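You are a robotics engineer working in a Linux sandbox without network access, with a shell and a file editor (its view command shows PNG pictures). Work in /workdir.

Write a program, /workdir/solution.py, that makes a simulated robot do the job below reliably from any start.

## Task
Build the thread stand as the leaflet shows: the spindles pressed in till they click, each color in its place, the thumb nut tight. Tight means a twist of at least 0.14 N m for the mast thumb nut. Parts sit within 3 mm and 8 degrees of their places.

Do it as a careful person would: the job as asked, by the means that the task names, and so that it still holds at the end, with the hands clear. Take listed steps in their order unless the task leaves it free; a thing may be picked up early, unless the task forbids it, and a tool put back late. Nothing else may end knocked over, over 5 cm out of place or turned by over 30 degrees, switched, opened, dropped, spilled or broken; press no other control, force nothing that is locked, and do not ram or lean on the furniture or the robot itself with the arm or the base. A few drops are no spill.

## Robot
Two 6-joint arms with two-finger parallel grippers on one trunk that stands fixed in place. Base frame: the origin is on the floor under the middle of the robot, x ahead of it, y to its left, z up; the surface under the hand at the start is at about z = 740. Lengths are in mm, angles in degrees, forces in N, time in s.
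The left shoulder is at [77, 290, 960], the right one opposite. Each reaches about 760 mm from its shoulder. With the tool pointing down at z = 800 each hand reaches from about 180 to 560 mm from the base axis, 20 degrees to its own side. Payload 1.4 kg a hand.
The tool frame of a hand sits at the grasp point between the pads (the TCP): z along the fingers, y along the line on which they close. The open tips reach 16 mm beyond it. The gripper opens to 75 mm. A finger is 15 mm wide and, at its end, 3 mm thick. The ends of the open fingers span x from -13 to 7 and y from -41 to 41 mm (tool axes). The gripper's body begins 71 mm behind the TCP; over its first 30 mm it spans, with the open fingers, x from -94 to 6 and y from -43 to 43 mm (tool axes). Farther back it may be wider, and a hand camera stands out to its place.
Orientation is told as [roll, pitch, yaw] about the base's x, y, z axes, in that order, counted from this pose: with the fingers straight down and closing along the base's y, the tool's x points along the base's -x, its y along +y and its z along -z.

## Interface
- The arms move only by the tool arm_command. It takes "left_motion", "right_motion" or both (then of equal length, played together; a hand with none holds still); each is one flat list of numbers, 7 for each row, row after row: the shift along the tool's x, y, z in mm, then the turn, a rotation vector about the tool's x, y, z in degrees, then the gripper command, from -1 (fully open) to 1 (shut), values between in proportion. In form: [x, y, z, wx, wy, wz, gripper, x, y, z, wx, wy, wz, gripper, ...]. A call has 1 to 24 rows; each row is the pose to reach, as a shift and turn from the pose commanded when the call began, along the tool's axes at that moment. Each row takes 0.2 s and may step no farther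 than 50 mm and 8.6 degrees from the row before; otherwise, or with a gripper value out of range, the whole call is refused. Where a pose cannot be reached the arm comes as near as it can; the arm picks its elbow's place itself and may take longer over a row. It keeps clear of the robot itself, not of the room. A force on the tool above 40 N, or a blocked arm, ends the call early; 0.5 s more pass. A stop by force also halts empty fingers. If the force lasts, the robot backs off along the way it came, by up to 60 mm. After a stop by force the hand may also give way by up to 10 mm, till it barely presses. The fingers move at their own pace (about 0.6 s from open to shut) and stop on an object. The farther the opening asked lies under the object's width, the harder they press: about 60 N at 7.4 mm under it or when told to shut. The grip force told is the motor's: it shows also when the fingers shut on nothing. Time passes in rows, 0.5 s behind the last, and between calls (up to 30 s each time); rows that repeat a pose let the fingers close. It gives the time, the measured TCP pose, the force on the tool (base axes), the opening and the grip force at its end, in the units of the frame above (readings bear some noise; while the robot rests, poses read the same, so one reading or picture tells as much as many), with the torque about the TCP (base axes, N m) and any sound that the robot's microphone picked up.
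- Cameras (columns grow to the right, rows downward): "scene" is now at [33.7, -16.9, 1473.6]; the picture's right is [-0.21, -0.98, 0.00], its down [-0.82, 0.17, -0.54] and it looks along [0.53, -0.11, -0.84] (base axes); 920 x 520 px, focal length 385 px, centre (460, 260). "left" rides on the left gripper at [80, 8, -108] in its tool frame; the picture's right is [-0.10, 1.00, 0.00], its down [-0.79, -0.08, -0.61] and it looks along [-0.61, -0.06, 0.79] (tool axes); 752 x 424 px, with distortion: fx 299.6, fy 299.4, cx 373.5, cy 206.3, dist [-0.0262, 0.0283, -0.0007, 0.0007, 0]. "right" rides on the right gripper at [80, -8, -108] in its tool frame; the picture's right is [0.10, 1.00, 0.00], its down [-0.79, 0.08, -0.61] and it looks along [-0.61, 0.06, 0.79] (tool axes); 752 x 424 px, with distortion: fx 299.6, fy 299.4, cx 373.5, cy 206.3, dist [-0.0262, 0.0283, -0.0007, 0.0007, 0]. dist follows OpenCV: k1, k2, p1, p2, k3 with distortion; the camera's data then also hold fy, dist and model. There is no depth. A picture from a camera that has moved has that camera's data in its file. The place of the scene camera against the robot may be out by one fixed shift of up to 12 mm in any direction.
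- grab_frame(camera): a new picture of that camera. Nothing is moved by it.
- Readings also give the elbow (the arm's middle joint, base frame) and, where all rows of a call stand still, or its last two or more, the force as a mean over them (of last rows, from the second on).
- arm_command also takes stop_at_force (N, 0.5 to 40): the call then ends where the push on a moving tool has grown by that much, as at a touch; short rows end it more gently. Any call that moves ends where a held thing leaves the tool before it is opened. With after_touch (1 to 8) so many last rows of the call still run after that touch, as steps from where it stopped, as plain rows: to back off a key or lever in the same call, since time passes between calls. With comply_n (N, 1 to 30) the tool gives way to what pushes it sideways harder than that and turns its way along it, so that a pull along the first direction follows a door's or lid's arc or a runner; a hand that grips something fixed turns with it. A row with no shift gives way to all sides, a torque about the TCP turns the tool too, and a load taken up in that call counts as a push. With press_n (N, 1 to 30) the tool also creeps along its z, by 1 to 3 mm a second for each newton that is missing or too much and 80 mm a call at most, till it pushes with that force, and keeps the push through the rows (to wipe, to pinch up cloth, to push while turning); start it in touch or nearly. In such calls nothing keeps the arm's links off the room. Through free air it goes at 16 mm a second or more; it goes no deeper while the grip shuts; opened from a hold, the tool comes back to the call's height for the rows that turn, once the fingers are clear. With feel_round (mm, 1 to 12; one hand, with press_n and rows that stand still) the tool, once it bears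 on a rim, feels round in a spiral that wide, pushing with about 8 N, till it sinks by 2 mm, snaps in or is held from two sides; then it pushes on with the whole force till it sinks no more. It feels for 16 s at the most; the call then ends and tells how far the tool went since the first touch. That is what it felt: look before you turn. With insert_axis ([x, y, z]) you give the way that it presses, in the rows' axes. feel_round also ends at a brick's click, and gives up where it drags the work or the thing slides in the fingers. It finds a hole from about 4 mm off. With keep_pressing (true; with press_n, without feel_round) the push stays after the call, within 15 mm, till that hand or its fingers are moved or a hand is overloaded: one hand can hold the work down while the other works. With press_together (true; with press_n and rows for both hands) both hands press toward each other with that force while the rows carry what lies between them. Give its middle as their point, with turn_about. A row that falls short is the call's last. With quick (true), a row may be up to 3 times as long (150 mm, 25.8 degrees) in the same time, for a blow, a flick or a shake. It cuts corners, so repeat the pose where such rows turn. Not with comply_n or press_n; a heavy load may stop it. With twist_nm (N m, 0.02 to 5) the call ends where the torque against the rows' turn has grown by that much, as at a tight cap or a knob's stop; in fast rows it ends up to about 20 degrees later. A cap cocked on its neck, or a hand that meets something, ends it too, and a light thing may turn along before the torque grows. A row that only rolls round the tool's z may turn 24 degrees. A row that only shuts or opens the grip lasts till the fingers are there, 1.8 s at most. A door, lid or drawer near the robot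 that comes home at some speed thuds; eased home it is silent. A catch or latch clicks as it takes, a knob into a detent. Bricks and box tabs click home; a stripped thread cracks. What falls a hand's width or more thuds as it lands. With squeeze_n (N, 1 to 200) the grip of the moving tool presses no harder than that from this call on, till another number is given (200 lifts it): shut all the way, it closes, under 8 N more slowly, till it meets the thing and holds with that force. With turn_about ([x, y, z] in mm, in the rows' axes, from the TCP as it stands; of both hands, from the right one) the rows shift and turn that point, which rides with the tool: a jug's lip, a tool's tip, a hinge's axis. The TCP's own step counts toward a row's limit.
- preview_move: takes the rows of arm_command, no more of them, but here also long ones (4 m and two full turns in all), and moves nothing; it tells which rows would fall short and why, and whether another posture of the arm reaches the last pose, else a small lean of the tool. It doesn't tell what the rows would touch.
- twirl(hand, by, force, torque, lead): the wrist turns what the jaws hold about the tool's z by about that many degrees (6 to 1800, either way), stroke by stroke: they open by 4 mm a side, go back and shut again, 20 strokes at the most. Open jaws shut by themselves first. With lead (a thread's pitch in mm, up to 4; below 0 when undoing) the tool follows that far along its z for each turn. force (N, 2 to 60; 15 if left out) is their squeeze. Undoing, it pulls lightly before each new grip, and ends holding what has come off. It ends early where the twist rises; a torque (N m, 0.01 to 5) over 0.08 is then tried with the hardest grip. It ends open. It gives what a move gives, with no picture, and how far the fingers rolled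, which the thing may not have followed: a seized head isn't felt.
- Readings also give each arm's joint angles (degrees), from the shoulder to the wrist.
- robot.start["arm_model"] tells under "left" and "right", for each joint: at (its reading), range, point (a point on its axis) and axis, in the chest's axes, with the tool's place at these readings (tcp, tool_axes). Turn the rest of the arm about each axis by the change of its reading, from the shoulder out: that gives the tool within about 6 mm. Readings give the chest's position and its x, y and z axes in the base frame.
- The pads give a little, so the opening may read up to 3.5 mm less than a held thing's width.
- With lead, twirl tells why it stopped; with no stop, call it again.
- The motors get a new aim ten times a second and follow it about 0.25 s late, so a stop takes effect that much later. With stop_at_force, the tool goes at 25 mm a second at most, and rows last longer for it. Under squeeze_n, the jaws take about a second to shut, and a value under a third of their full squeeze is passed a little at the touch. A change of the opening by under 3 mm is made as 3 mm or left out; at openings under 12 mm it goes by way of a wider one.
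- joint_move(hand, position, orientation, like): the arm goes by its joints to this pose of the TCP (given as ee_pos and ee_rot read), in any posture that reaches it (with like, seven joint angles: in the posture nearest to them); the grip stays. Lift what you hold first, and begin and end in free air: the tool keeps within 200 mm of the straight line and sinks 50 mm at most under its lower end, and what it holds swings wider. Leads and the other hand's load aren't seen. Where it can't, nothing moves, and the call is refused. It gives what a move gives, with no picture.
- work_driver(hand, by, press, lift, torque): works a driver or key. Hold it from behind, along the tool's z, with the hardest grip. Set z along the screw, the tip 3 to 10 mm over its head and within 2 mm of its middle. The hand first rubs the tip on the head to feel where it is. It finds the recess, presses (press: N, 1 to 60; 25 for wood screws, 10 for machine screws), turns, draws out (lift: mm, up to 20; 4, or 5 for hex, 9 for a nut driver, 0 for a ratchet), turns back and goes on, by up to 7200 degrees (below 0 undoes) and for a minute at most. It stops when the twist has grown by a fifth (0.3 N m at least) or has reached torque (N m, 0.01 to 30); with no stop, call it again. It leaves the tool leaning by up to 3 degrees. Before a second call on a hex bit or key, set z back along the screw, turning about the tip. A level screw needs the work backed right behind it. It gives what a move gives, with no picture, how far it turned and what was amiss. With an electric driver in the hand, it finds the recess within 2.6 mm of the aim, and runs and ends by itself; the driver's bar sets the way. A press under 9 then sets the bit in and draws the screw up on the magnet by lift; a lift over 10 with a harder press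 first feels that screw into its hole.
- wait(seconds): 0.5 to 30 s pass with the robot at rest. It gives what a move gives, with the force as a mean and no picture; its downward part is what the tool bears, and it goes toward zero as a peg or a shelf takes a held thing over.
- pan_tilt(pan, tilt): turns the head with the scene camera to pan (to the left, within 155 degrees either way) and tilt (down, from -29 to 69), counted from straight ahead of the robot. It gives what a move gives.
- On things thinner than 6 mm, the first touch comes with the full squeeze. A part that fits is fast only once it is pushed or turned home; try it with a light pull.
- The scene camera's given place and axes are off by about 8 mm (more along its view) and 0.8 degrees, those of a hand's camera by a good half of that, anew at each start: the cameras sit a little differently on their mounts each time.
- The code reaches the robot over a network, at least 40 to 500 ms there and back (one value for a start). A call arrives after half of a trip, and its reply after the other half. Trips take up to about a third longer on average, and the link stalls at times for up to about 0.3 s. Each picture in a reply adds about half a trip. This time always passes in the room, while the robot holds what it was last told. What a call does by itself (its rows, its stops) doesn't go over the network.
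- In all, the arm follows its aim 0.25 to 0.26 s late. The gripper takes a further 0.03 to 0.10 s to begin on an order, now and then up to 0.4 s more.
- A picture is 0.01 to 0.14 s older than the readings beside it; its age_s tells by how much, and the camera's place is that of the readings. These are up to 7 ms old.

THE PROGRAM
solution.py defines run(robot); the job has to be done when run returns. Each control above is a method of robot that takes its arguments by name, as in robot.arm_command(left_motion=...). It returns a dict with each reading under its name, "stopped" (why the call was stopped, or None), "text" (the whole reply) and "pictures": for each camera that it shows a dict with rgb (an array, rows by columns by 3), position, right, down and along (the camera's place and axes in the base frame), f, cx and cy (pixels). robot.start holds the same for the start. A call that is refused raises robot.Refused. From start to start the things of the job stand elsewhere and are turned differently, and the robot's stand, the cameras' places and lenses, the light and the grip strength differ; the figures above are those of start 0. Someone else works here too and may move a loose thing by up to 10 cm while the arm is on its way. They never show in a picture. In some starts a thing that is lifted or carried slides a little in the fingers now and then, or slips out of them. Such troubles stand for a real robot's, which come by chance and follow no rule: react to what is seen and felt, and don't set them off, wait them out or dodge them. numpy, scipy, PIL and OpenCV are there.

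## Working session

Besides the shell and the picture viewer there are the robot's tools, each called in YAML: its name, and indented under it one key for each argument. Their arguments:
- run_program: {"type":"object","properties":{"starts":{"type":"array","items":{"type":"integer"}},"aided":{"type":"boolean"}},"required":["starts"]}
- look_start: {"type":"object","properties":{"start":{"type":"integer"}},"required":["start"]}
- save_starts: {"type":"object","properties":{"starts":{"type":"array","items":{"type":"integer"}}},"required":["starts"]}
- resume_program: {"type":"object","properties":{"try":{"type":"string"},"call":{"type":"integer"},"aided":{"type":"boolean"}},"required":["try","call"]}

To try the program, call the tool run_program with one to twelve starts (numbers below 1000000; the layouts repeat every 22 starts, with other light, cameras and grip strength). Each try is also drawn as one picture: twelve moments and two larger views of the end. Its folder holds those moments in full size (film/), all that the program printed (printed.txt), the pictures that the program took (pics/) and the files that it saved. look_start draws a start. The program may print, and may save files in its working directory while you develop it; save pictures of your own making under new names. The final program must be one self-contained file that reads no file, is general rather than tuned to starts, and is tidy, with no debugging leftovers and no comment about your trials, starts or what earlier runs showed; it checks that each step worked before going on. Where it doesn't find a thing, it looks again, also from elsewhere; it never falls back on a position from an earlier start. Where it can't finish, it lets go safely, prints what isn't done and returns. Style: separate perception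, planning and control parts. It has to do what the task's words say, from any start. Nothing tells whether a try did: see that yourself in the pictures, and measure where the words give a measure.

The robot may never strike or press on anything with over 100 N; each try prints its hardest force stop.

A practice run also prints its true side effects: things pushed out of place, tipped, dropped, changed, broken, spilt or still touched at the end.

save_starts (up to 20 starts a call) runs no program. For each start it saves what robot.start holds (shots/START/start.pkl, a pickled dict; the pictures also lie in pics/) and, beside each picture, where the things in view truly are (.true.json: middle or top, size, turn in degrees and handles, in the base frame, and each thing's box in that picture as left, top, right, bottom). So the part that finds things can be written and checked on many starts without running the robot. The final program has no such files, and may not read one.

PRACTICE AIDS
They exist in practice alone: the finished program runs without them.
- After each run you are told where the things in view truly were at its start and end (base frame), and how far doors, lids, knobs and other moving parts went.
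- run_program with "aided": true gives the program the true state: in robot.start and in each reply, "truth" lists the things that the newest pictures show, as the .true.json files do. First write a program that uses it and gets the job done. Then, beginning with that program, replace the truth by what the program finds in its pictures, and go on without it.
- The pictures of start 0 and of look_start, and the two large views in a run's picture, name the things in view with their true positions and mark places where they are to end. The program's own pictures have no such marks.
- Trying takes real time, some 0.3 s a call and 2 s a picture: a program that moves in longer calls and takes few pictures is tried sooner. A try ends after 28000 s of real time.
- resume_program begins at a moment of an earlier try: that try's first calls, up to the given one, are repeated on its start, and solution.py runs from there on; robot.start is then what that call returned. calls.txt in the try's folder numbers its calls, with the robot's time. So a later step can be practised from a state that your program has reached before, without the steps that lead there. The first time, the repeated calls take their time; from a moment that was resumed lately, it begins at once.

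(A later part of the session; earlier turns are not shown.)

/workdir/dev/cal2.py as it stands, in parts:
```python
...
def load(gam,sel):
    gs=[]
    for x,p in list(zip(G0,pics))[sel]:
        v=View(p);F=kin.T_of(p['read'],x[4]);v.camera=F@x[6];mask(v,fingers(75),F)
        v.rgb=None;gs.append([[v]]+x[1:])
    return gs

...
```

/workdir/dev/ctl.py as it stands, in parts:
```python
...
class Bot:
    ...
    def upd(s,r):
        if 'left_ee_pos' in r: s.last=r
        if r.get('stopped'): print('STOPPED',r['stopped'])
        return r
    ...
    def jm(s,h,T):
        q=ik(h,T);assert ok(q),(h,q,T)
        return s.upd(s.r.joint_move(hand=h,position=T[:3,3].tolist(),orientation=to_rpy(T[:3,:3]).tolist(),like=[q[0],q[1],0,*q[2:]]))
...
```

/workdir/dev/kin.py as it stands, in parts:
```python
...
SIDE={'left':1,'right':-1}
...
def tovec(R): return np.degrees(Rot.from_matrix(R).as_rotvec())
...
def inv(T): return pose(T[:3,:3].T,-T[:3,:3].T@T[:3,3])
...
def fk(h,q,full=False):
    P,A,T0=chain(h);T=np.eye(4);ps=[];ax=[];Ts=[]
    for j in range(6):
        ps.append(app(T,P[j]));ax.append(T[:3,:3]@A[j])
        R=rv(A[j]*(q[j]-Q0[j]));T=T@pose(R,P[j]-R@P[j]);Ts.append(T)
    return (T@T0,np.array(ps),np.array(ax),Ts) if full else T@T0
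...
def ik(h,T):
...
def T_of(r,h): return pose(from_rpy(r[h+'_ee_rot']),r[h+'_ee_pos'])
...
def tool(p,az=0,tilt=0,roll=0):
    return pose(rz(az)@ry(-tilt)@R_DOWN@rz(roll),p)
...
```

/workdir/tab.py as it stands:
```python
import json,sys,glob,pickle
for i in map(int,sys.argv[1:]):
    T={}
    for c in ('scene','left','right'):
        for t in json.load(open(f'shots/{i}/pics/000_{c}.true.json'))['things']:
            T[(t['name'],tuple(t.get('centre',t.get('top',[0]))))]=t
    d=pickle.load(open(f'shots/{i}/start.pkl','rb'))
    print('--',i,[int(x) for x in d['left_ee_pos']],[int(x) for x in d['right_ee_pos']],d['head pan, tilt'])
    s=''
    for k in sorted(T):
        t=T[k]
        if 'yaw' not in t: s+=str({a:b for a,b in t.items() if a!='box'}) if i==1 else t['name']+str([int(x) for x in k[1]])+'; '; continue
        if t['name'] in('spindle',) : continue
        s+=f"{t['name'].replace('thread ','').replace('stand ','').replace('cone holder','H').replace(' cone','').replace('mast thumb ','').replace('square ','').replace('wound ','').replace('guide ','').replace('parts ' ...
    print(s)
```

View /workdir/v/a.png

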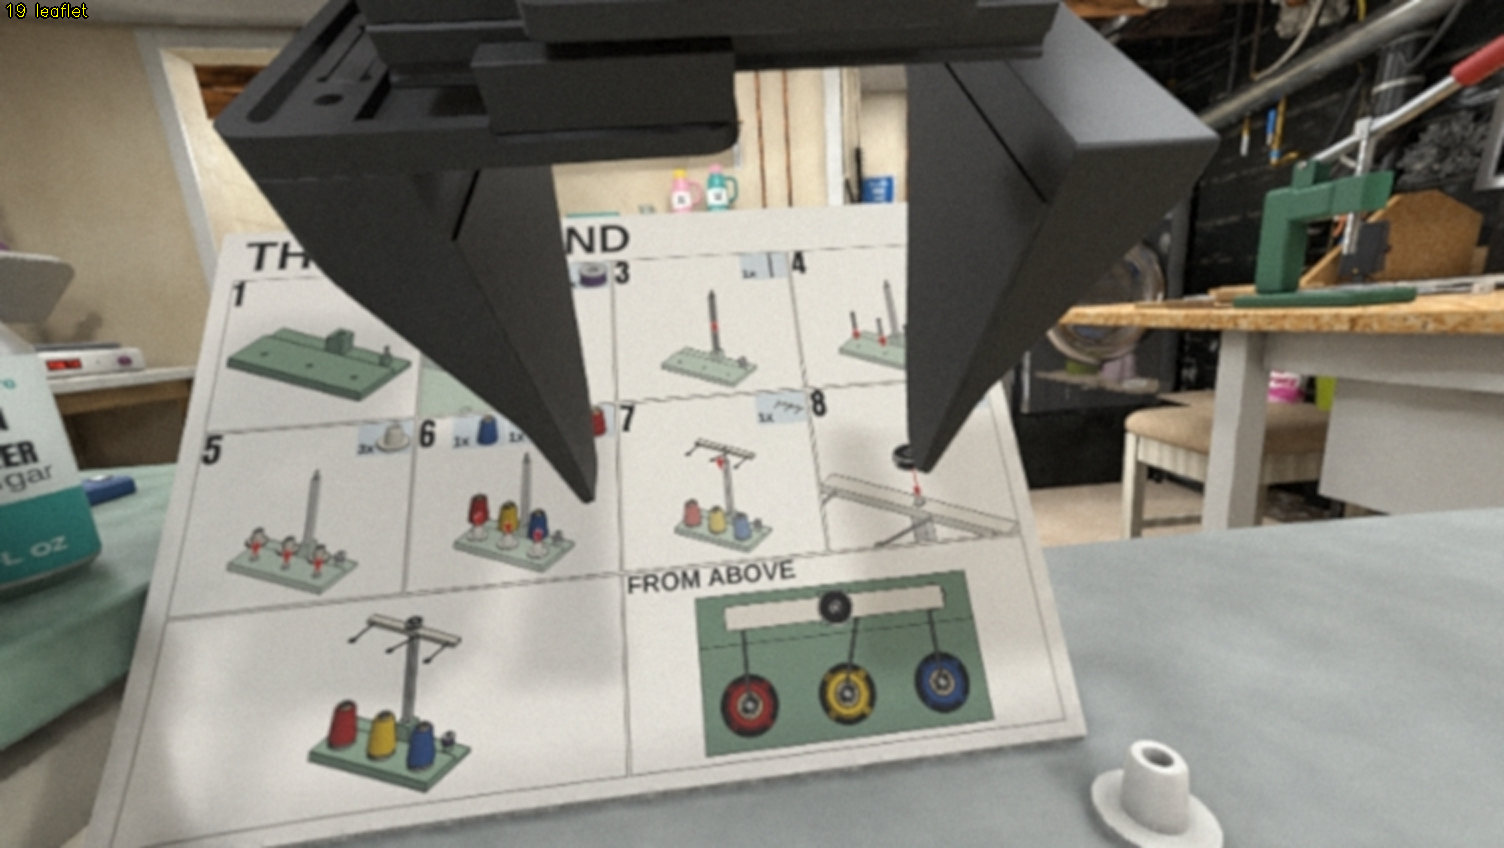

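View /workdir/v/m.png

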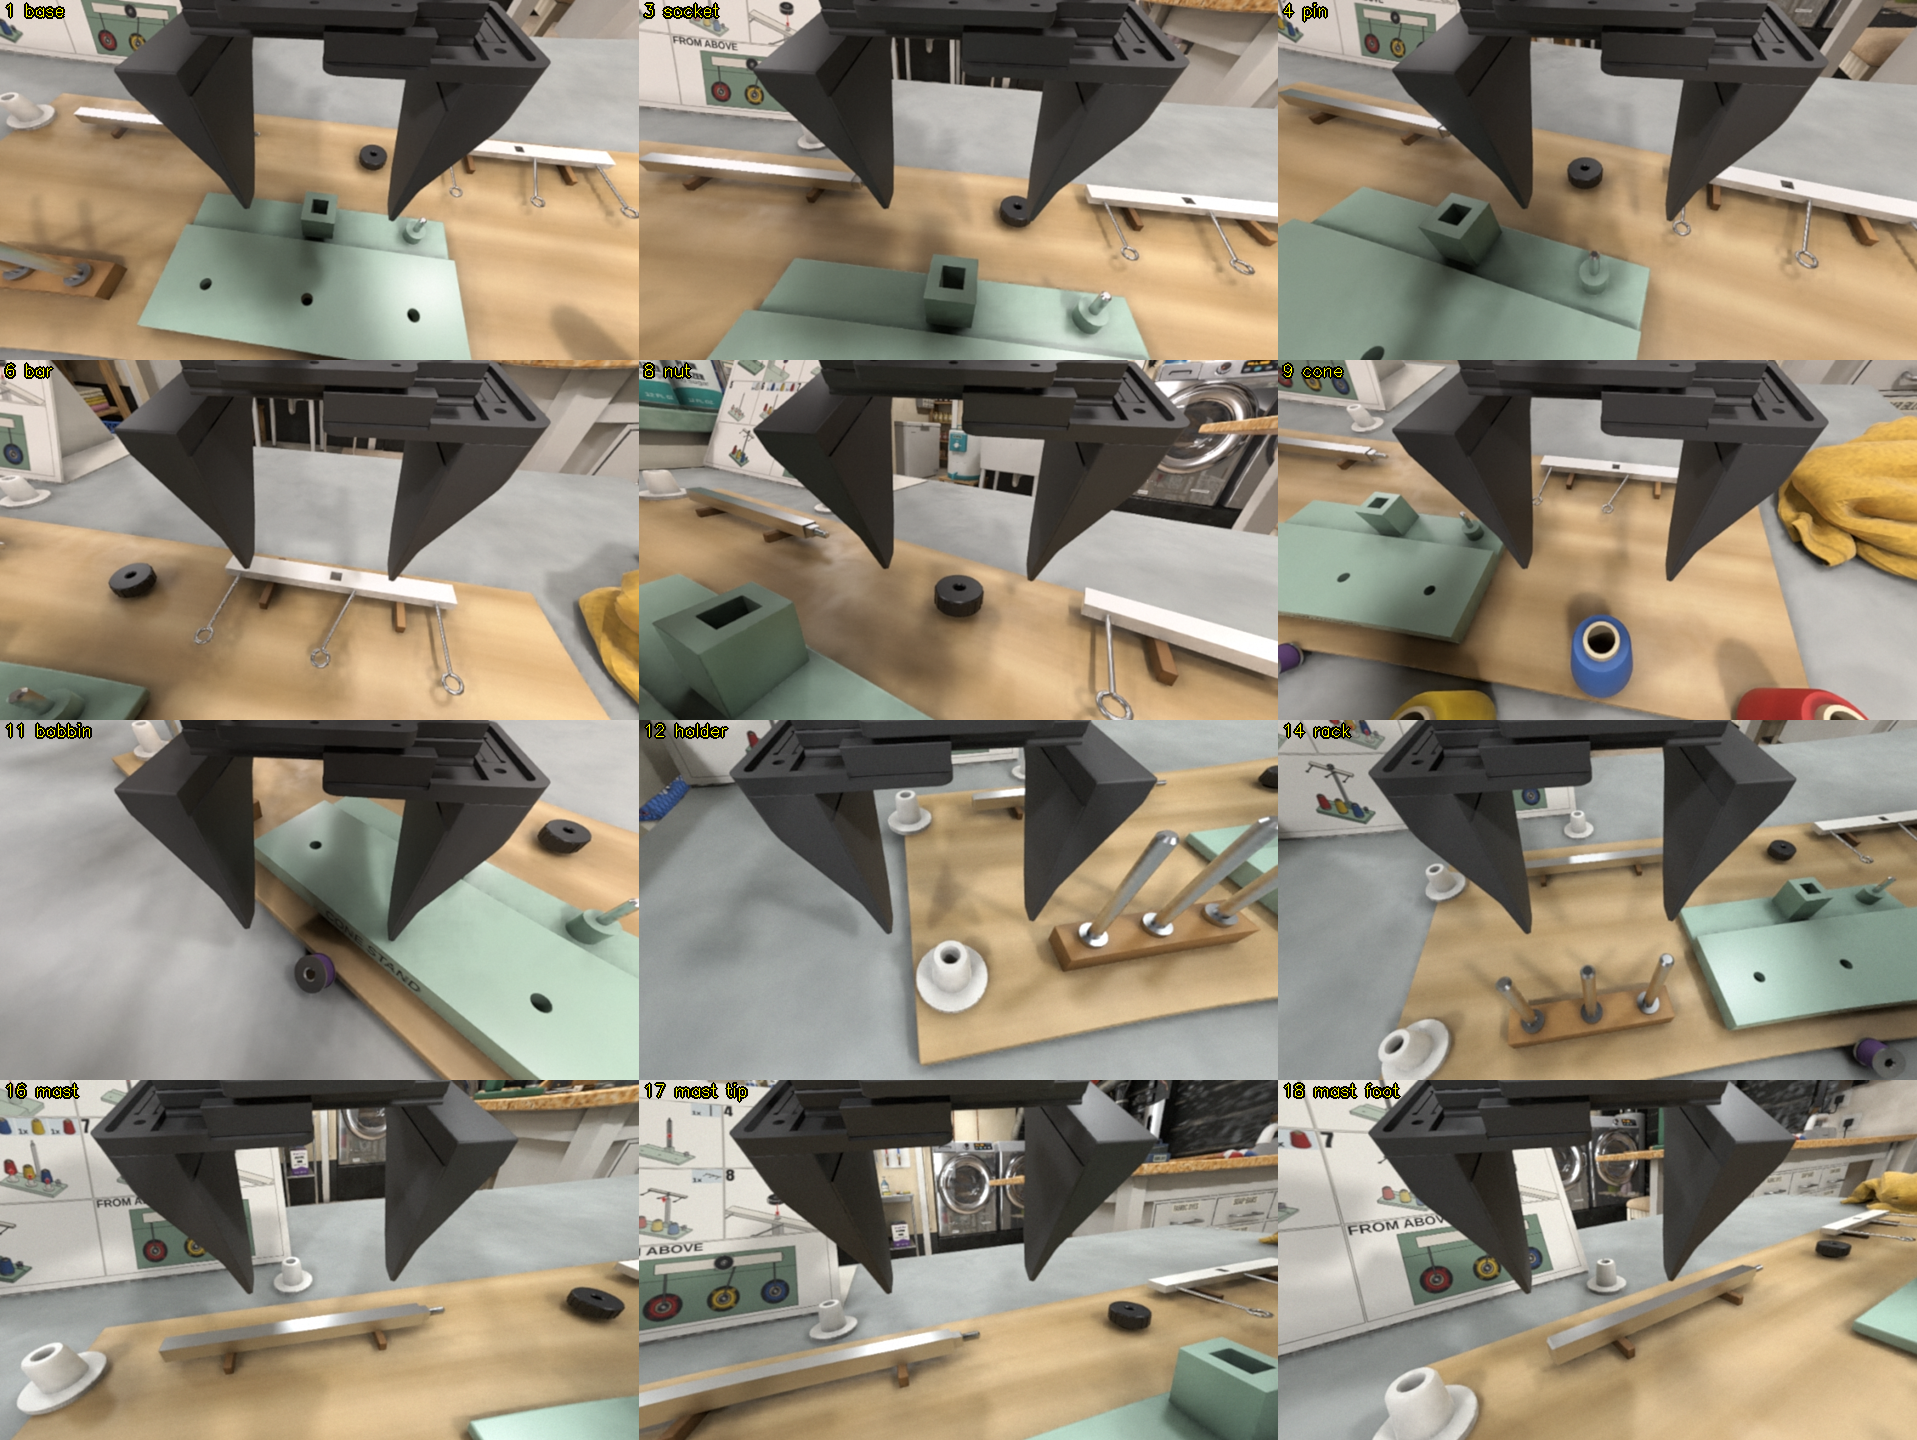

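```bash
cd /workdir/dev; cat cal3.py | head -24; time python3 cal6.py; cat ../solution.py
```

```text
from dbg import *
import kin
from scipy.optimize import least_squares
D=pickle.load(open('cal1.pkl','rb'))
print('fit sd',np.median([np.sqrt(np.diag(np.linalg.inv(d['info']))) for d in D],0))
MASS=[(1,[80,0,1092],1.47),(2,[200,0,1275],.98),(3,[340,0,1250],.47),(4,[325,0,1200],.4),(5,[325,0,1140],.7)]
def torques(h,q):
    T,ps,ax,Ts=kin.fk(h,q,True);t=np.zeros(6)
    for l,c,m in MASS:
        p=apply(Ts[l],np.array(c,float)+[0,300*kin.SIDE[h],0])
        for j in range(l+1): t[j]+=ax[j]@np.cross((p-ps[j])/1000,[0,0,-9.81*m])
    return t
if __name__=='__main__':
 for run in(20,11):
  for h in('right','left'):
    E=[d for d in D if d['run']==run and d['h']==h];dq=[];Q=[]
    for d in E:
        F=kin.T_of(d['read'],h);true=d['B']@inverse(d['T'])@F;q=kin.ik(h,F);qt=kin.ik(h,true);d['true']=true;d['q']=q;d['tau']=torques(h,q)
        dq.append(qt-q if qt is not None else q*np.nan);Q.append(q)
    dq=np.array(dq);print(run,h,'dq mean',np.nanmean(dq,0),'sd',np.nanstd(dq,0),'pose err',np.mean([difference(d['true'],kin.T_of(d['read'],h)) for d in E],0))
    if run==20 and h=='right':
        for d,x in list(zip(E,dq))[:18]: print(d['q'].round(0),x,d['tau'])
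fit sd [0.15 0.12 0.22 0.07 0.09 0.06]
[('base', 4403), ('h1b', 4623), ('h1', 4715), ('h2', 4740), ('aff', 4829)]  513 612 757 2521
[('aff', 3032), ('h2', 3214), ('h1b', 3226), ('h1', 3284), ('h3', 3332)]  471 526 625 1409
[('h2', 2284), ('h1b', 2338), ('h3', 2353), ('h1', 2364), ('h4', 2464)]  450 422 523 889
[('mpos', 1931), ('lash', 2006), ('len', 2098), ('tilt', 2141), ('offrot', 2184)]  360 378 479 715
[('lash', 1673), ('tilt', 1785), ('h4', 1846), ('h3', 1861), ('h1b', 1877)]  290 364 393 624
[('tilt', 1515), ('h4', 1595), ('h3', 1609), ('h1b', 1621), ('h1', 1634)]  254 342 360 559
[('h4', 1440), ('h3', 1446), ('h1b', 1447), ('h1', 1466), ('flex', 1495)]  269 364 346 461
[('len', 1431), ('h1', 1436), ('flex', 1440), ('mrot', 1443), ('h1b', 1446)]  268 363 346 453
[('h1', 1427), ('flex', 1433), ('h3', 1434), ('mrot', 1435), ('h1b', 1435)]  269 365 343 449
(20, 'right') [0.31 0.48 0.31 0.07 0.09 0.13]
      off [-0.13 -0.16  0.33  0.89 -0.03 -0.8 ]
      base [ 1.07  0.24 -0.15]
      aff [ 0.07 -0.15 -0.22 -0.32  0.05  0.04  0.29 -0.31  0.02]
      h2 [ 0.43  0.38  0.06 -0.06  0.26  0.03  0.14  0.01  0.01  0.08 -0.16  0.11]
      mpos [-1.05  0.15 -0.59]
      lash [-0.98 -0.29  0.06 -0.22 -0.64 -0.53]
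(20, 'left') [0.61 0.62 0.33 0.08 0.07 0.12]
      off [ 0.03  0.18 -0.08 -0.24  0.21  0.3 ]
      base [-0.42 -0.06  0.04]
      aff [-0.41 -0.32 -0.35 -0.13 -0.61  0.06  0.08  0.61 -0.61]
      h2 [-0.13 -0.06 -0.13  0.07  0.31 -0.05 -0.52 -0.01 -0.   -0.02  0.11  0.01]
      mpos [-0.73  0.02 -1.37]
      lash [-0.28 -0.35  0.01 -0.17 -0.42  0.12]
(11, 'right') [0.58 0.58 0.41 0.07 0.1  0.14]
      off [-0.19  0.91 -0.3   0.35  0.02  1.31]
      base [ 0.1  -0.54  1.02]
      aff [-0.21  0.46 -0.44 -0.02 -0.14 -0.47  2.12  0.65  0.41]
      h2 [ 1.08 -1.   -0.23 -1.44  0.14  0.03 -0.5  -1.31 -1.46 -0.72  0.18 -0.07]
      mpos [-0.46 -0.12  0.6 ]
      lash [-0.99 -0.34  0.03 -0.24 -0.47 -0.46]
(11, 'left') [0.88 0.68 0.53 0.14 0.16 0.14]
      off [ 0.31  0.31  1.26 -2.48  0.32  0.53]
      base [-1.27 -0.01  1.07]
      aff [ 0.03  0.38 -2.67  0.66 -0.52  0.12  0.99  0.4   1.38]
      h2 [-0.99 -2.37  1.42  0.41  0.59  0.03 -1.4  -0.33  0.28  1.03  0.67 -0.38]
      mpos [-1.3  -0.45 -0.1 ]
      lash [-0.92 -0.38 -0.45 -0.27 -0.38 -0.12]
import sys;sys.path.insert(0,'/workdir/dev')
from ctl import *
def run(robot):
    b=Bot(robot);log=[];rng=np.random.default_rng(1);H=('left','right')
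    for name,(r,z,tilt) in dict(a=(480,900,35),b=(380,880,0),c=(600,1000,50)).items():
        C={}
        for h in H:
            C[h]=tool([r,(170 if name!='c' else 100)*SIDE[h],z],0,tilt);b.jm(h,C[h]);log.append((name,h,'jm',ik(h,C[h]),{k:v for k,v in b.last.items() if k.startswith(h)}))
        q0={h:ik(h,C[h]) for h in H}
        seq=[.3,.6,.9,1.2,1.5,1.8,1.6,1.4,1.2,1,.8,.6,.4,.2,0,-.3,-.6,-.9,-1.2,-1.2,-.9,-.6,-.3,0,.3,.6,3,3,0,0,-3,0]
        def go(dq,tag,n=1):
            rows={}
            for h in H:
                T=fk(h,q0[h]+dq);D=inv(C[h])@T;C[h]=T;rows[h+'_motion']=[float(x) for i in range(1,n+1) for x in [*D[:3,3]*i/n,*tovec(D[:3,:3])*i/n,-1]]
            b.upd(robot.arm_command(**rows))
            for h in H: log.append((name,h,tag,q0[h]+dq,{k:v for k,v in b.last.items() if k.startswith(h)}))
        for a in seq: go(a*np.array([1,1,-1,1,1,1.]),'all',2 if 1 else 1)
        for k in range(14): go(rng.normal(size=6)*[1,1,1,2,2,2]*.7,'rnd',3)
    pickle.dump(log,open('log.pkl','wb'))
real	0m1.103s
user	0m0.957s
sys	0m0.083s
```

```bash
cd /workdir; python3 tab.py $(seq 0 21) | sed 's/board[^;]*; //; s/mast[^;]*; //; s/bar[^;]*; //'
```

```text
-- 0 [307, 124, 971] [288, -164, 992] [-12.0, 57.5]
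blue490,-502,769; H429,156,765; H594,181,765; H729,49,754; nut533,-355,758y-138; red458,-424,780; base504,-120,771y-90; bobbin628,-95,757y-90; yellow384,-219,769; 
-- 1 [235, 491, 971] [321, -90, 971] [-5.4, 54.4]
blue594,-220,780; H548,371,754; H573,223,765; H695,317,765; jar sealer415,780,970; {'name': 'jar sealer head', 'centre': [370.0, 770.0, 1027.0], 'handles': [[370.0, 755.0, 1065.0]], 'moves': 'slides', 'axis': [0.0, 0.0, -1.0], 'now': 0.2, 'shut_open': [0.0, 36.0]}nut424,102,747y159; red450,-256,769; base554,-20,771y-90; bobbin468,-104,751y-84T41; yellow483,-364,780; 
-- 2 [321, 231, 971] [283, -430, 969] [2.2, 58.1]
blue351,112,769; H472,355,765; H702,136,754; nut397,-180,758y94; red484,-203,780; base455,30,771y-90; bobbin333,-46,746y22; yellow t-shirt[610, -456, 768]; yellow483,-283,780; 
-- 3 [318, 96, 972] [298, -144, 992] [-21.0, 57.3]
blue620,-172,780; H430,168,765; H574,167,765; H700,81,761y17T24; nut551,-337,758y-89; red412,-530,759y-19T96; base504,-120,771y-90; bobbin371,-134,746y-37; yellow404,-294,774y-128T18; 
-- 4 [277, 436, 969] [365, -203, 971] [-21.9, 62.9]
blue378,-430,759y-80T96; H413,189,761y109T21; H523,39,765; H566,208,765; jar sealer365,680,970; jar sealer pump[435, 700, 996]; nut419,-296,753y167T62; red377,-208,769; base504,-120,771y-90; yellow491,-327,780; 
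-- 5 [263, 458, 1022] [312, -114, 971] [-21.5, 64.1]
blue343,-237,769; H395,267,765; H478,317,754; H653,155,761y56T21; jar sealer pump[385, 750, 996]; nut413,-227,758y-5; red397,-463,769; base454,-70,771y-90; bobbin331,-75,746y-14; yellow353,-311,769; 
-- 6 [251, 474, 969] [271, -451, 970] [-14.0, 46.0]
blue524,-479,759y19T96; H530,333,754; H727,119,754; H730,30,754; jar sealer365,730,970; jar sealer head[320, 721, 1027]; jar sealer pump[435, 750, 996]; nut403,-78,747y16; red446,-230,780; bobbin543,-216,757y169; yellow384,-305,759y-84T96; 
-- 7 [262, 462, 969] [294, -155, 971] [-6.7, 54.4]
blue381,-207,769; H416,241,761y175T23; H496,313,754; H590,177,765; jar sealer365,730,970; jar sealer head[320, 721, 1027]; nut436,-340,758y118; red581,-415,780; base504,-70,771y-90; bobbin407,3,746y-12; yellow466,-218,780; 
-- 8 [303, 252, 1006] [321, -91, 971] [-3.3, 57.9]
blue447,-315,769; H516,230,765; H524,312,765; H567,416,765; nut394,-164,758y-23; red444,-243,780; base455,80,771y-90; bobbin603,-5,757y-20; yellow598,-253,780; 
-- 9 [276, 443, 971] [292, -161, 1008] [-1.8, 58.0]
blue372,-271,759y91T96; H455,221,765; H549,43,765; H566,226,765; jar sealer365,680,970; jar sealer head[320, 671, 1027]; jar sealer pump[435, 700, 996]; nut628,-165,758y-90; red393,-367,769; bobbin627,-80,757y-7; yellow377,-481,759y114T96; 
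-- 10 [259, 466, 971] [262, -458, 971] [-9.5, 64.4]
blue619,-345,780; canning lid580,680,951; H403,292,754; H492,296,765; H637,333,765; jar sealer365,780,970; nut532,-275,758y98; new plum jam jar580,680,896; red499,-212,780; bobbin381,-22,746y-94; yellow509,-437,759y-2T96; 
-- 11 [320, 230, 1010] [263, -76, 1015] [2.7, 57.2]
blue474,-234,780; H417,263,762y-17T26; H473,386,765; H566,268,765; nut396,-28,747y95; red570,-309,780; base505,30,771y-90; bobbin628,55,757y-90; yellow507,-376,769; 
-- 12 [232, 492, 970] [285, -428, 969] [16.3, 54.4]
blue538,-266,780; H391,372,754; H531,463,754; H566,285,765; jar sealer365,880,970; jar sealer head[320, 871, 1027]; nut430,-180,758y-59; red377,120,769; bobbin628,105,757y-90; yellow t-shirt[660, -406, 768]; yellow611,-264,780; 
-- 13 [330, 214, 971] [319, -93, 971] [0.2, 62.6]
blue327,-194,759y91T97; H488,368,754; H610,314,765; H696,94,754; nut340,10,747y62; red340,-406,759y-57T96; base454,-20,771y-90; bobbin324,90,746y42; yellow586,-351,780; 
-- 14 [283, 435, 970] [237, -488, 971] [-4.9, 54.9]
blue398,-271,769; H519,179,765; H563,103,765; H698,59,762y148T26; jar sealer365,680,970; jar sealer head[320, 671, 1027]; jar sealer pump[435, 700, 996]; nut414,-404,754y93T90; red531,-505,774y171T17; bobbin375,-192,746y-2; yellow481,-272,780; 
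-- 15 [278, 438, 968] [304, -134, 999] [-14.1, 55.2]
blue381,-317,769; canning lid580,580,951; H434,201,765; H558,277,754; H682,164,765; jar sealer365,680,970; jar sealer pump[435, 700, 996]; nut465,-319,758y-148; red375,-219,769; base504,-120,771y-90; bobbin370,-69,746y-37; 
-- 16 [303, 138, 1020] [262, -463, 970] [-10.9, 58.5]
blue459,-182,780; H391,130,754; H403,292,754; H744,-73,754; nut430,-287,758y-88; red377,-223,769; base504,-20,771y-90; bobbin537,-242,757y57; yellow t-shirt[660, -506, 768]; yellow516,-427,759y24T96; 
-- 17 [348, 259, 971] [320, -90, 971] [7.1, 49.9]
blue466,-191,780; H417,233,762y55T25; H533,242,765; H710,224,754; nut401,-34,747y-148; red378,123,769; base504,80,771y-90; bobbin628,105,757y-90; yellow547,-259,780; 
-- 18 [273, 444, 970] [248, -479, 971] [-4.1, 57.1]
blue393,-225,769; H544,239,765; H589,126,765; H735,-178,754; jar sealer365,680,970; jar sealer head[320, 671, 1027]; jar sealer pump[435, 700, 996]; nut407,-103,747y-24; red491,-285,780; bobbin628,-95,757y-90; yellow514,-471,780; 
-- 19 [282, 431, 970] [315, -236, 971] [-9.4, 57.2]
blue394,-231,769; H510,255,761y-133T21; H612,251,762y136T25; H727,114,754; jar sealer365,680,970; jar sealer pump[435, 700, 996]; nut514,-343,758y133; red485,-267,780; base504,-120,771y-90; bobbin628,-95,757y-90; yellow452,-449,780; 
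-- 20 [295, 155, 1006] [296, -155, 971] [-0.3, 53.0]
blue402,-287,780; H420,267,765; H586,283,765; H683,125,754; nut578,-115,758y-90; red382,-398,780; base454,-70,771y-90; bobbin369,-57,751y-161T44; yellow349,-203,769; 
-- 21 [331, 212, 971] [264, -64, 971] [-7.5, 57.2]
blue464,-476,769; H561,269,765; H705,193,760y0T19; H748,-134,754; nut383,19,747y-62; red371,-291,759y69T96; base504,-70,771y-90; bobbin362,-196,746y-42; yellow380,-228,759y74T96; 
```

```bash
cd /workdir; cat > src/a_geometry.py <<'EOF'
import numpy as np
from scipy.spatial.transform import Rotation

# ======================================================================== geometry
# Poses are 4x4 matrices, or arrays of them. Lengths are in mm, angles in degrees.

X, Y, Z = np.eye(3)
DOWN = np.diag([-1.0, 1.0, -1.0])


def turn(vector):
    vector = np.radians(vector)
    return Rotation.from_rotvec(vector.reshape(-1, 3)).as_matrix().reshape(*vector.shape, 3)


def turn_about(axis, angle):
    return turn(np.asarray(angle, float)[..., None] * axis)


def turn_of(R):
    return np.degrees(Rotation.from_matrix(R.reshape(-1, 3, 3)).as_rotvec()).reshape(R.shape[:-1])


def pose(R=np.eye(3), p=(0, 0, 0)):
    p = np.asarray(p, float)
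    T = np.zeros((*np.broadcast_shapes(R.shape[:-2], p.shape[:-1]), 4, 4))
    T[..., :3, :3], T[..., :3, 3], T[..., 3, 3] = R, p, 1
    return T


def at(*p):
    return pose(p=p)


def axes_of(T):
    return T[..., :3, :3]


def place_of(T):
    return T[..., :3, 3]


def axis_of(T):
    return T[..., :3, 2]


def inverse(T):
    R = np.swapaxes(axes_of(T), -1, -2)
    return pose(R, -(R @ T[..., :3, 3:])[..., 0])


def apply(T, points):
    """One pose applied to any array of points, or many poses to one point or one list of points."""
    points = np.asarray(points, float)
    origin = place_of(T)[..., None, :] if T.ndim > 2 and points.ndim > 1 else place_of(T)
    return points @ np.swapaxes(axes_of(T), -1, -2) + origin


def shifted(T, by):
    return pose(axes_of(T), place_of(T) + by)


def pivoted(T, R, pivot):
    return pose(R, pivot - R @ pivot) @ T


def nudged(T, twist):
    """T shifted by twist[:3] and turned about its own origin by twist[3:], in the outer axes."""
    return pose(turn(twist[..., 3:]) @ axes_of(T), place_of(T) + twist[..., :3])


def difference(T, start):
    """The twist that nudges start into T."""
    rotation = turn_of(axes_of(T) @ np.swapaxes(axes_of(start), -1, -2))
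    return np.concatenate([place_of(T) - place_of(start), rotation], -1)


def between(start, end, step=10.0, step_angle=3.0):
    """Poses on the straight way from start to end, without start."""
    twist = difference(end, start)
    count = int(np.ceil(max(norm(twist[:3]) / step, norm(twist[3:]) / step_angle, 1)))
    return nudged(start, np.outer(np.arange(1, count + 1) / count, twist))


def norm(v):
    return np.linalg.norm(v, axis=-1)


def unit(v):
    v = np.asarray(v, float)
    return v / np.maximum(norm(v)[..., None], 1e-9)


def heading(angle):
    angle = np.radians(angle)
    return np.stack([np.cos(angle), np.sin(angle), 0 * angle], -1)


def bearing(v):
    return np.degrees(np.arctan2(v[..., 1], v[..., 0]))


def wrapped(angle):
    return (angle + 180) % 360 - 180


def angle_between(a, b):
    return np.degrees(np.arccos(np.clip((unit(a) * unit(b)).sum(-1), -1, 1)))


def swing(a, b):
    """The shortest rotation that takes direction a to direction b."""
    axis = np.cross(a, b)
    if norm(axis) < 1e-9:
        axis = np.cross(a, X if abs(unit(a)[0]) < 0.9 else Y)
    return turn(unit(axis) * angle_between(a, b))


def skew(v):
    return np.cross(np.eye(3), np.asarray(v)[..., None, :])


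def grid(*ranges):
    """All combinations of the values, as one flat array for each range."""
    return [values.ravel() for values in np.meshgrid(*ranges, indexing="ij")]


def tool_pose(p, azimuth=0.0, tilt=0.0, roll=0.0):
    """The tool at p, its fingers tilted from straight down toward azimuth, then rolled about them."""
    return pose(turn_about(Z, azimuth) @ turn_about(-Y, tilt) @ DOWN @ turn_about(Z, roll), p)
EOF
cat > src/b_kinematics.py <<'EOF'
import numpy as np
from a_geometry import *

# ======================================================================== kinematics


class Chain:
    """The joints of one arm in the robot's base frame. side is 1 for the left arm, -1 for the right."""

    LIMITS = np.array([(-148, 173), (-88, 118), (2, 175), (-88, 88), (2, 178), (-118, 118)], float)
    HOME = np.array([0, 0, 90, 90, 90, 0], float)
    UPPER_ARM, FOREARM, WRIST = 264.0, np.hypot(245, 60), 74.0
    STRAIGHT = np.degrees(np.arctan2(60, 245))
    WRIST_IN_TOOL = np.array([-44, 0, -166.3])

    def __init__(self, side):
        self.side = side
        self.points = np.array([(60, 0, 920), (80, 0, 960), (80, 0, 1224), (325, 0, 1284),
                                (325, 0, 1210), (325, 0, 1210)]) + 300 * side * Y
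        self.axes = np.array([-side * Z, Y, Y, Y, side * X, side * Z])
        self.tool = pose(DOWN, (281, 300 * side, 1043.7))

    def forward(self, q):
        """The tool's pose, and a point on each joint's axis with that axis."""
        T = pose(p=np.zeros((*q.shape[:-1], 3)))
        points, axes = [], []
        for j, (point, axis) in enumerate(zip(self.points, self.axes)):
            points.append(apply(T, point))
            axes.append(axes_of(T) @ axis)
            R = turn_about(axis, q[..., j] - self.HOME[j])
            T = T @ pose(R, point - R @ point)
        return T @ self.tool, np.stack(points, -2), np.stack(axes, -2)

    def solve(self, T):
        """The joint angles for these tool poses; out of reach, the elbow's angle falls below its range."""
        wrist = apply(T, self.WRIST_IN_TOOL) - self.points[1] + 20 * X
        azimuth = bearing(wrist)
        M = turn_about(Z, -azimuth) @ axes_of(T) @ DOWN
        lean = np.degrees(np.arcsin(np.clip(-M[..., 1, 2], -1, 1)))
        pitch = np.arctan2(M[..., 0, 2], M[..., 2, 2])
        roll = np.degrees(np.arctan2(M[..., 1, 0], M[..., 1, 1]))
        out = norm(wrist[..., :2]) - 20 + self.WRIST * np.sin(pitch)
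        up = wrist[..., 2] + self.WRIST * np.cos(pitch)
        a, b, span = self.UPPER_ARM, self.FOREARM, np.hypot(out, up)
        bend = np.arccos(np.clip((span ** 2 - a * a - b * b) / (2 * a * b), -1, 1))
        shoulder = 90 - np.degrees(np.arctan2(up, out) + np.arctan2(b * np.sin(bend), a + b * np.cos(bend)))
        elbow = np.degrees(bend) + self.STRAIGHT
        hand = wrapped(np.degrees(pitch) + 180 - shoulder - elbow)
        elbow = np.where(span > a + b, a + b - span, elbow)
        return np.stack([-self.side * azimuth, shoulder, elbow, hand, 90 + self.side * lean, self.side * roll], -1)

    def slack(self, q):
        """How many degrees the postures keep from the joints' limits and from a straight elbow."""
        room = np.minimum(q - self.LIMITS[:, 0], self.LIMITS[:, 1] - q).min(-1)
        return np.minimum(room, (q[..., 2] - self.STRAIGHT) / 3)
EOF
cat > dev/t.py <<'EOF'
import sys;sys.path[:0]=['/workdir/src','/workdir/dev']
from b_kinematics import *
import kin,time
for h,s in kin.SIDE.items():
    c=Chain(s);q=np.random.uniform([-60,-20,20,-80,10,-110],[60,100,150,80,170,110],(1000,6))
    t=time.time();T,P,A=c.forward(q);t1=time.time();q2=c.solve(T);print(t1-t,time.time()-t1,(abs(q2-q).max(1)>1e-3).sum(),abs(T[3]-kin.fk(h,q[3])).max(),c.solve(T[3])-q[3],abs(c.forward(q[3])[0]-T[3]).max())
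EOF
python3 dev/t.py
cat > dev/fr.py <<'EOF'
import sys;sys.path[:0]=['/workdir/src','/workdir/dev']
import kin,pickle,numpy as np
L=pickle.load(open('/workdir/runs/007_start3/log.pkl','rb'))
for name in 'abc':
  for h in('left','right'):
    E=[x for x in L if x[0]==name and x[1]==h];C=np.array([x[3] for x in E]);Q=np.array([kin.ik(h,kin.T_of(x[4],h)) for x in E]);dq=np.diff(Q,axis=0);lag=(C-Q)[1:]
    print(name,h,C[0].round(0))
    for lab,m in(('up',dq>.5),('dn',dq<-.5)): print('  ',lab,np.array([lag[m[:,j],j].mean() for j in range(6)]),'sd',np.array([lag[m[:,j],j].std() for j in range(6)]))
E=[x for x in L if x[0]=='a' and x[1]=='left'];C=np.array([x[3] for x in E]);Q=np.array([kin.ik('left',kin.T_of(x[4],'left')) for x in E])
for c,q in zip(C[:26],Q): print((c-C[0])[0].round(1),(q-C[0])*[1,1,-1,1,1,1])
EOF
python3 dev/fr.py
```

```text
0.0022094249725341797 0.0005550384521484375 9 0.0 [ 0. -0.  0. -0.  0.  0.] 0.0
0.0017213821411132812 0.0004456043243408203 16 0.0 [-0. -0.  0.  0.  0. -0.] 0.0
a left [ 20.  19. 105.  23. 101.  16.]
   up [ 0.16  0.36 -0.15  0.34  0.27  0.15] sd [0.12 0.13 0.18 0.25 0.2  0.18]
   dn [-0.12 -0.27 -0.42 -0.06 -0.18 -0.06] sd [0.06 0.12 0.26 0.24 0.12 0.15]
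a right [ 20.  19. 105.  23. 101.  16.]
   up [ 0.12  0.26 -0.13  0.19  0.24  0.12] sd [0.07 0.16 0.14 0.22 0.17 0.14]
   dn [-0.09 -0.24 -0.28 -0.03 -0.18 -0.12] sd [0.06 0.07 0.31 0.18 0.08 0.15]
b left [20. 28. 92. 60. 90. 20.]
   up [0.11 0.14 0.02 0.11 0.15 0.14] sd [0.07 0.12 0.1  0.12 0.03 0.16]
   dn [-0.17 -0.32  0.01 -0.09 -0.18 -0.21] sd [0.1  0.08 0.15 0.12 0.13 0.06]
b right [20. 28. 92. 60. 90. 20.]
   up [0.12 0.03 0.18 0.15 0.29 0.13] sd [0.11 0.13 0.22 0.25 0.11 0.12]
   dn [-0.16 -0.36  0.02 -0.11 -0.19 -0.24] sd [0.12 0.14 0.18 0.23 0.17 0.19]
c left [ 24.  37.  63.  33. 108.  16.]
   up [0.11 0.21 0.17 0.07 0.15 0.1 ] sd [0.05 0.18 0.24 0.21 0.16 0.13]
   dn [-0.11 -0.46  0.01 -0.21 -0.22 -0.1 ] sd [0.06 0.15 0.35 0.19 0.11 0.11]
c right [ 24.  37.  63.  33. 108.  16.]
   up [ 0.12  0.07  0.16 -0.11  0.12  0.12] sd [0.1  0.06 0.16 0.27 0.15 0.15]
   dn [-0.18 -0.6   0.22 -0.1  -0.27 -0.17] sd [0.06 0.05 0.21 0.19 0.19 0.15]
0.0 [ 0.01  0.49  0.13 -0.26 -0.04 -0.14]
0.3 [ 0.17  0.57  0.19 -0.04  0.09  0.04]
0.6 [0.51 0.58 0.3  0.39 0.43 0.72]
0.9 [0.86 0.67 0.41 0.45 0.92 0.69]
1.2 [1.   0.97 1.07 1.16 1.   0.87]
1.5 [1.25 1.31 1.35 1.51 1.25 1.49]
1.8 [1.43 1.33 1.49 1.65 1.29 1.56]
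1.6 [1.39 1.33 1.5  1.67 1.33 1.61]
1.4 [1.28 1.29 1.44 1.63 1.26 1.51]
1.2 [1.2  1.31 1.39 1.55 1.22 1.44]
1.0 [1.25 1.08 0.82 0.94 1.1  1.11]
0.8 [0.91 1.1  1.01 1.05 0.93 0.98]
0.6 [0.77 0.92 0.77 0.67 0.9  0.88]
0.4 [0.49 0.72 0.49 0.63 0.72 0.66]
0.2 [0.45 0.49 0.12 0.25 0.64 0.24]
0.0 [0.06 0.46 0.15 0.26 0.14 0.24]
-0.3 [-0.26 -0.04 -0.21 -0.06 -0.36 -0.44]
-0.6 [-0.43 -0.28 -0.59 -0.45 -0.44 -0.54]
-0.9 [-0.6  -0.18 -0.54 -0.37 -0.41 -0.57]
-1.2 [-0.94 -0.77 -1.05 -1.21 -0.66 -0.87]
-1.2 [-0.94 -0.77 -1.07 -1.23 -0.66 -0.87]
-0.9 [-0.78 -0.81 -1.29 -1.26 -0.5  -0.71]
-0.6 [-0.68 -0.79 -1.12 -1.02 -0.53 -0.69]
-0.3 [-0.38 -0.42 -0.39 -0.33 -0.5  -0.46]
0.0 [-0.33 -0.41 -0.4  -0.34 -0.47 -0.42]
0.3 [ 0.32 -0.05 -0.07  0.12  0.45  0.12]
```

```bash
cd /workdir; cat > solution.py <<'EOF'
import sys;sys.path.insert(0,'/workdir/dev')
from ctl import *
def run(robot):
    b=Bot(robot);h='left';f=open('log.txt','w');rng=np.random.default_rng(1)
    C0=tool([480,170,880],-15,35);b.jm(h,C0);C=[C0];print(b.last['text'],file=f)
    def go(Ts,**k):
        rows=[]
        for T in Ts: D=inv(C[0])@T;rows+=[float(x) for x in [*D[:3,3],*tovec(D[:3,:3]),-1]]
        C[0]=Ts[-1];b.upd(robot.arm_command(left_motion=rows,**k))
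    def sh(d): T=C0.copy();T[:3,3]+=d;return T
    def rep(tag): T=b.T(h);print(tag,C[0][:3,3]-C0[:3,3],T[:3,3]-C0[:3,3],tovec(T[:3,:3]@C0[:3,:3].T),ik(h,T)-ik(h,C[0]),b.last['clock'],file=f)
    for ax in range(3):
        for a in list(np.arange(0,4.1,.5))+list(np.arange(3.5,-.1,-.5)): go([sh(np.eye(3)[ax]*a)]);rep('step')
    for k in range(8):
        d=rng.normal(size=3);go([sh(d+[0,0,10])]*3+[sh(d)]);rep('kick10')
    for k in range(8):
        d=rng.normal(size=3);go([sh(d+[0,0,20])]*3+[sh(d+[0,0,z]) for z in(16,12,8,4,0)]);rep('down20')
    for k in range(8):
        d=rng.normal(size=3);q=ik(h,sh(d));go([fk(h,q+a*np.array([1,1,-1,1,1,1])) for a in(1,1,-.8,-.8,.6,.6,-.45,-.45,.3,.3,-.2,-.2,.1,0)]);rep('dither')
    for k in range(8):
        d=rng.normal(size=3);T=sh(d);b.jm(h,T);C[0]=T;rep('jm')
    print(b.last['text'],file=f)
    print(robot.preview_move(left_motion=[0,0,10,0,0,0,-1]),file=f)
    T=tool([300,170,790],-15,0);b.jm(h,T);C[0]=T;C0=T
    go([sh([0,0,-z]) for z in range(5,60,5)],stop_at_force=6);rep('touch');print(b.last['text'],b.last['stopped'],file=f)
    r=robot.arm_command(left_motion=[0,0,0,0,0,0,-1]*3);b.upd(r);rep('still');print(r['text'],file=f)
    r=robot.arm_command(left_motion=[0,0,-20,0,0,0,-1]);b.upd(r);rep('up20');print(r['text'],file=f)
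EOF
```

```text
(no output)
```

run_program:
  starts: [20]

```text
start 20: the program ran to its end; ended at 109 s after 89 calls; force stops 0; side effects: none; picture: runs/008_start20/film.png
truly, at the start (base frame, mm): cone holder middle [683.0, 125.0, 754.0], turned -2.0 degrees; red thread cone middle [382.0, -398.0, 780.0], turned 149.0 degrees; cone holder middle [586.0, 283.0, 765.0], turned 175.0 degrees; yellow thread cone middle [349.0, -203.0, 769.0], turned 85.0 degrees; cone holder middle [420.0, 267.0, 765.0], turned -51.0 degrees; blue thread cone middle [402.0, -287.0, 780.0], turned 139.0 degrees; square mast middle [588.0, 115.0, 765.0], turned 43.0 degrees; guide bar middle [577.0, -270.0, 763.0], turned -90.0 degrees; wound bobbin middle [369.0, -57.0, 751.0], turned -161.0 degrees; spindle middle [423.0, 182.0, 797.0], turned -90.0 degrees; spindle middle [423.0, 140.0, 797.0], turned -90.0 degrees; spindle middle [423.0, 98.0, 797.0], turned -90.0 degrees; mast thumb nut middle [578.0, -115.0, 758.0], turned -90.0 degrees; thread stand base middle [454.0, -70.0, 771.0], turned -90.0 degrees; thread stand parts board middle [508.0, -70.0, 753.0], turned -90.0 degrees
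truly, at the end (base frame, mm): cone holder middle [683.0, 125.0, 754.0], turned -2.0 degrees; red thread cone middle [382.0, -398.0, 780.0], turned 149.0 degrees; cone holder middle [586.0, 283.0, 765.0], turned 175.0 degrees; yellow thread cone middle [349.0, -203.0, 769.0], turned 85.0 degrees; cone holder middle [420.0, 267.0, 765.0], turned -51.0 degrees; blue thread cone middle [402.0, -287.0, 780.0], turned 139.0 degrees; square mast middle [588.0, 115.0, 765.0], turned 43.0 degrees; guide bar middle [577.0, -270.0, 763.0], turned -90.0 degrees; wound bobbin middle [369.0, -57.0, 751.0], turned -161.0 degrees; spindle middle [423.0, 182.0, 797.0], turned -90.0 degrees; spindle middle [423.0, 140.0, 797.0], turned -90.0 degrees; spindle middle [423.0, 98.0, 797.0], turned -90.0 degrees; mast thumb nut middle [578.0, -115.0, 758.0], turned -90.0 degrees; thread stand base middle [454.0, -70.0, 771.0], turned -90.0 degrees; thread stand parts board middle [508.0, -70.0, 753.0], turned -90.0 degrees
STOPPED stopped in row 9 (left hand): the force on the tool changed by as much as was asked; the commanded pose now lies on the row's line, as far along as the tool got
```

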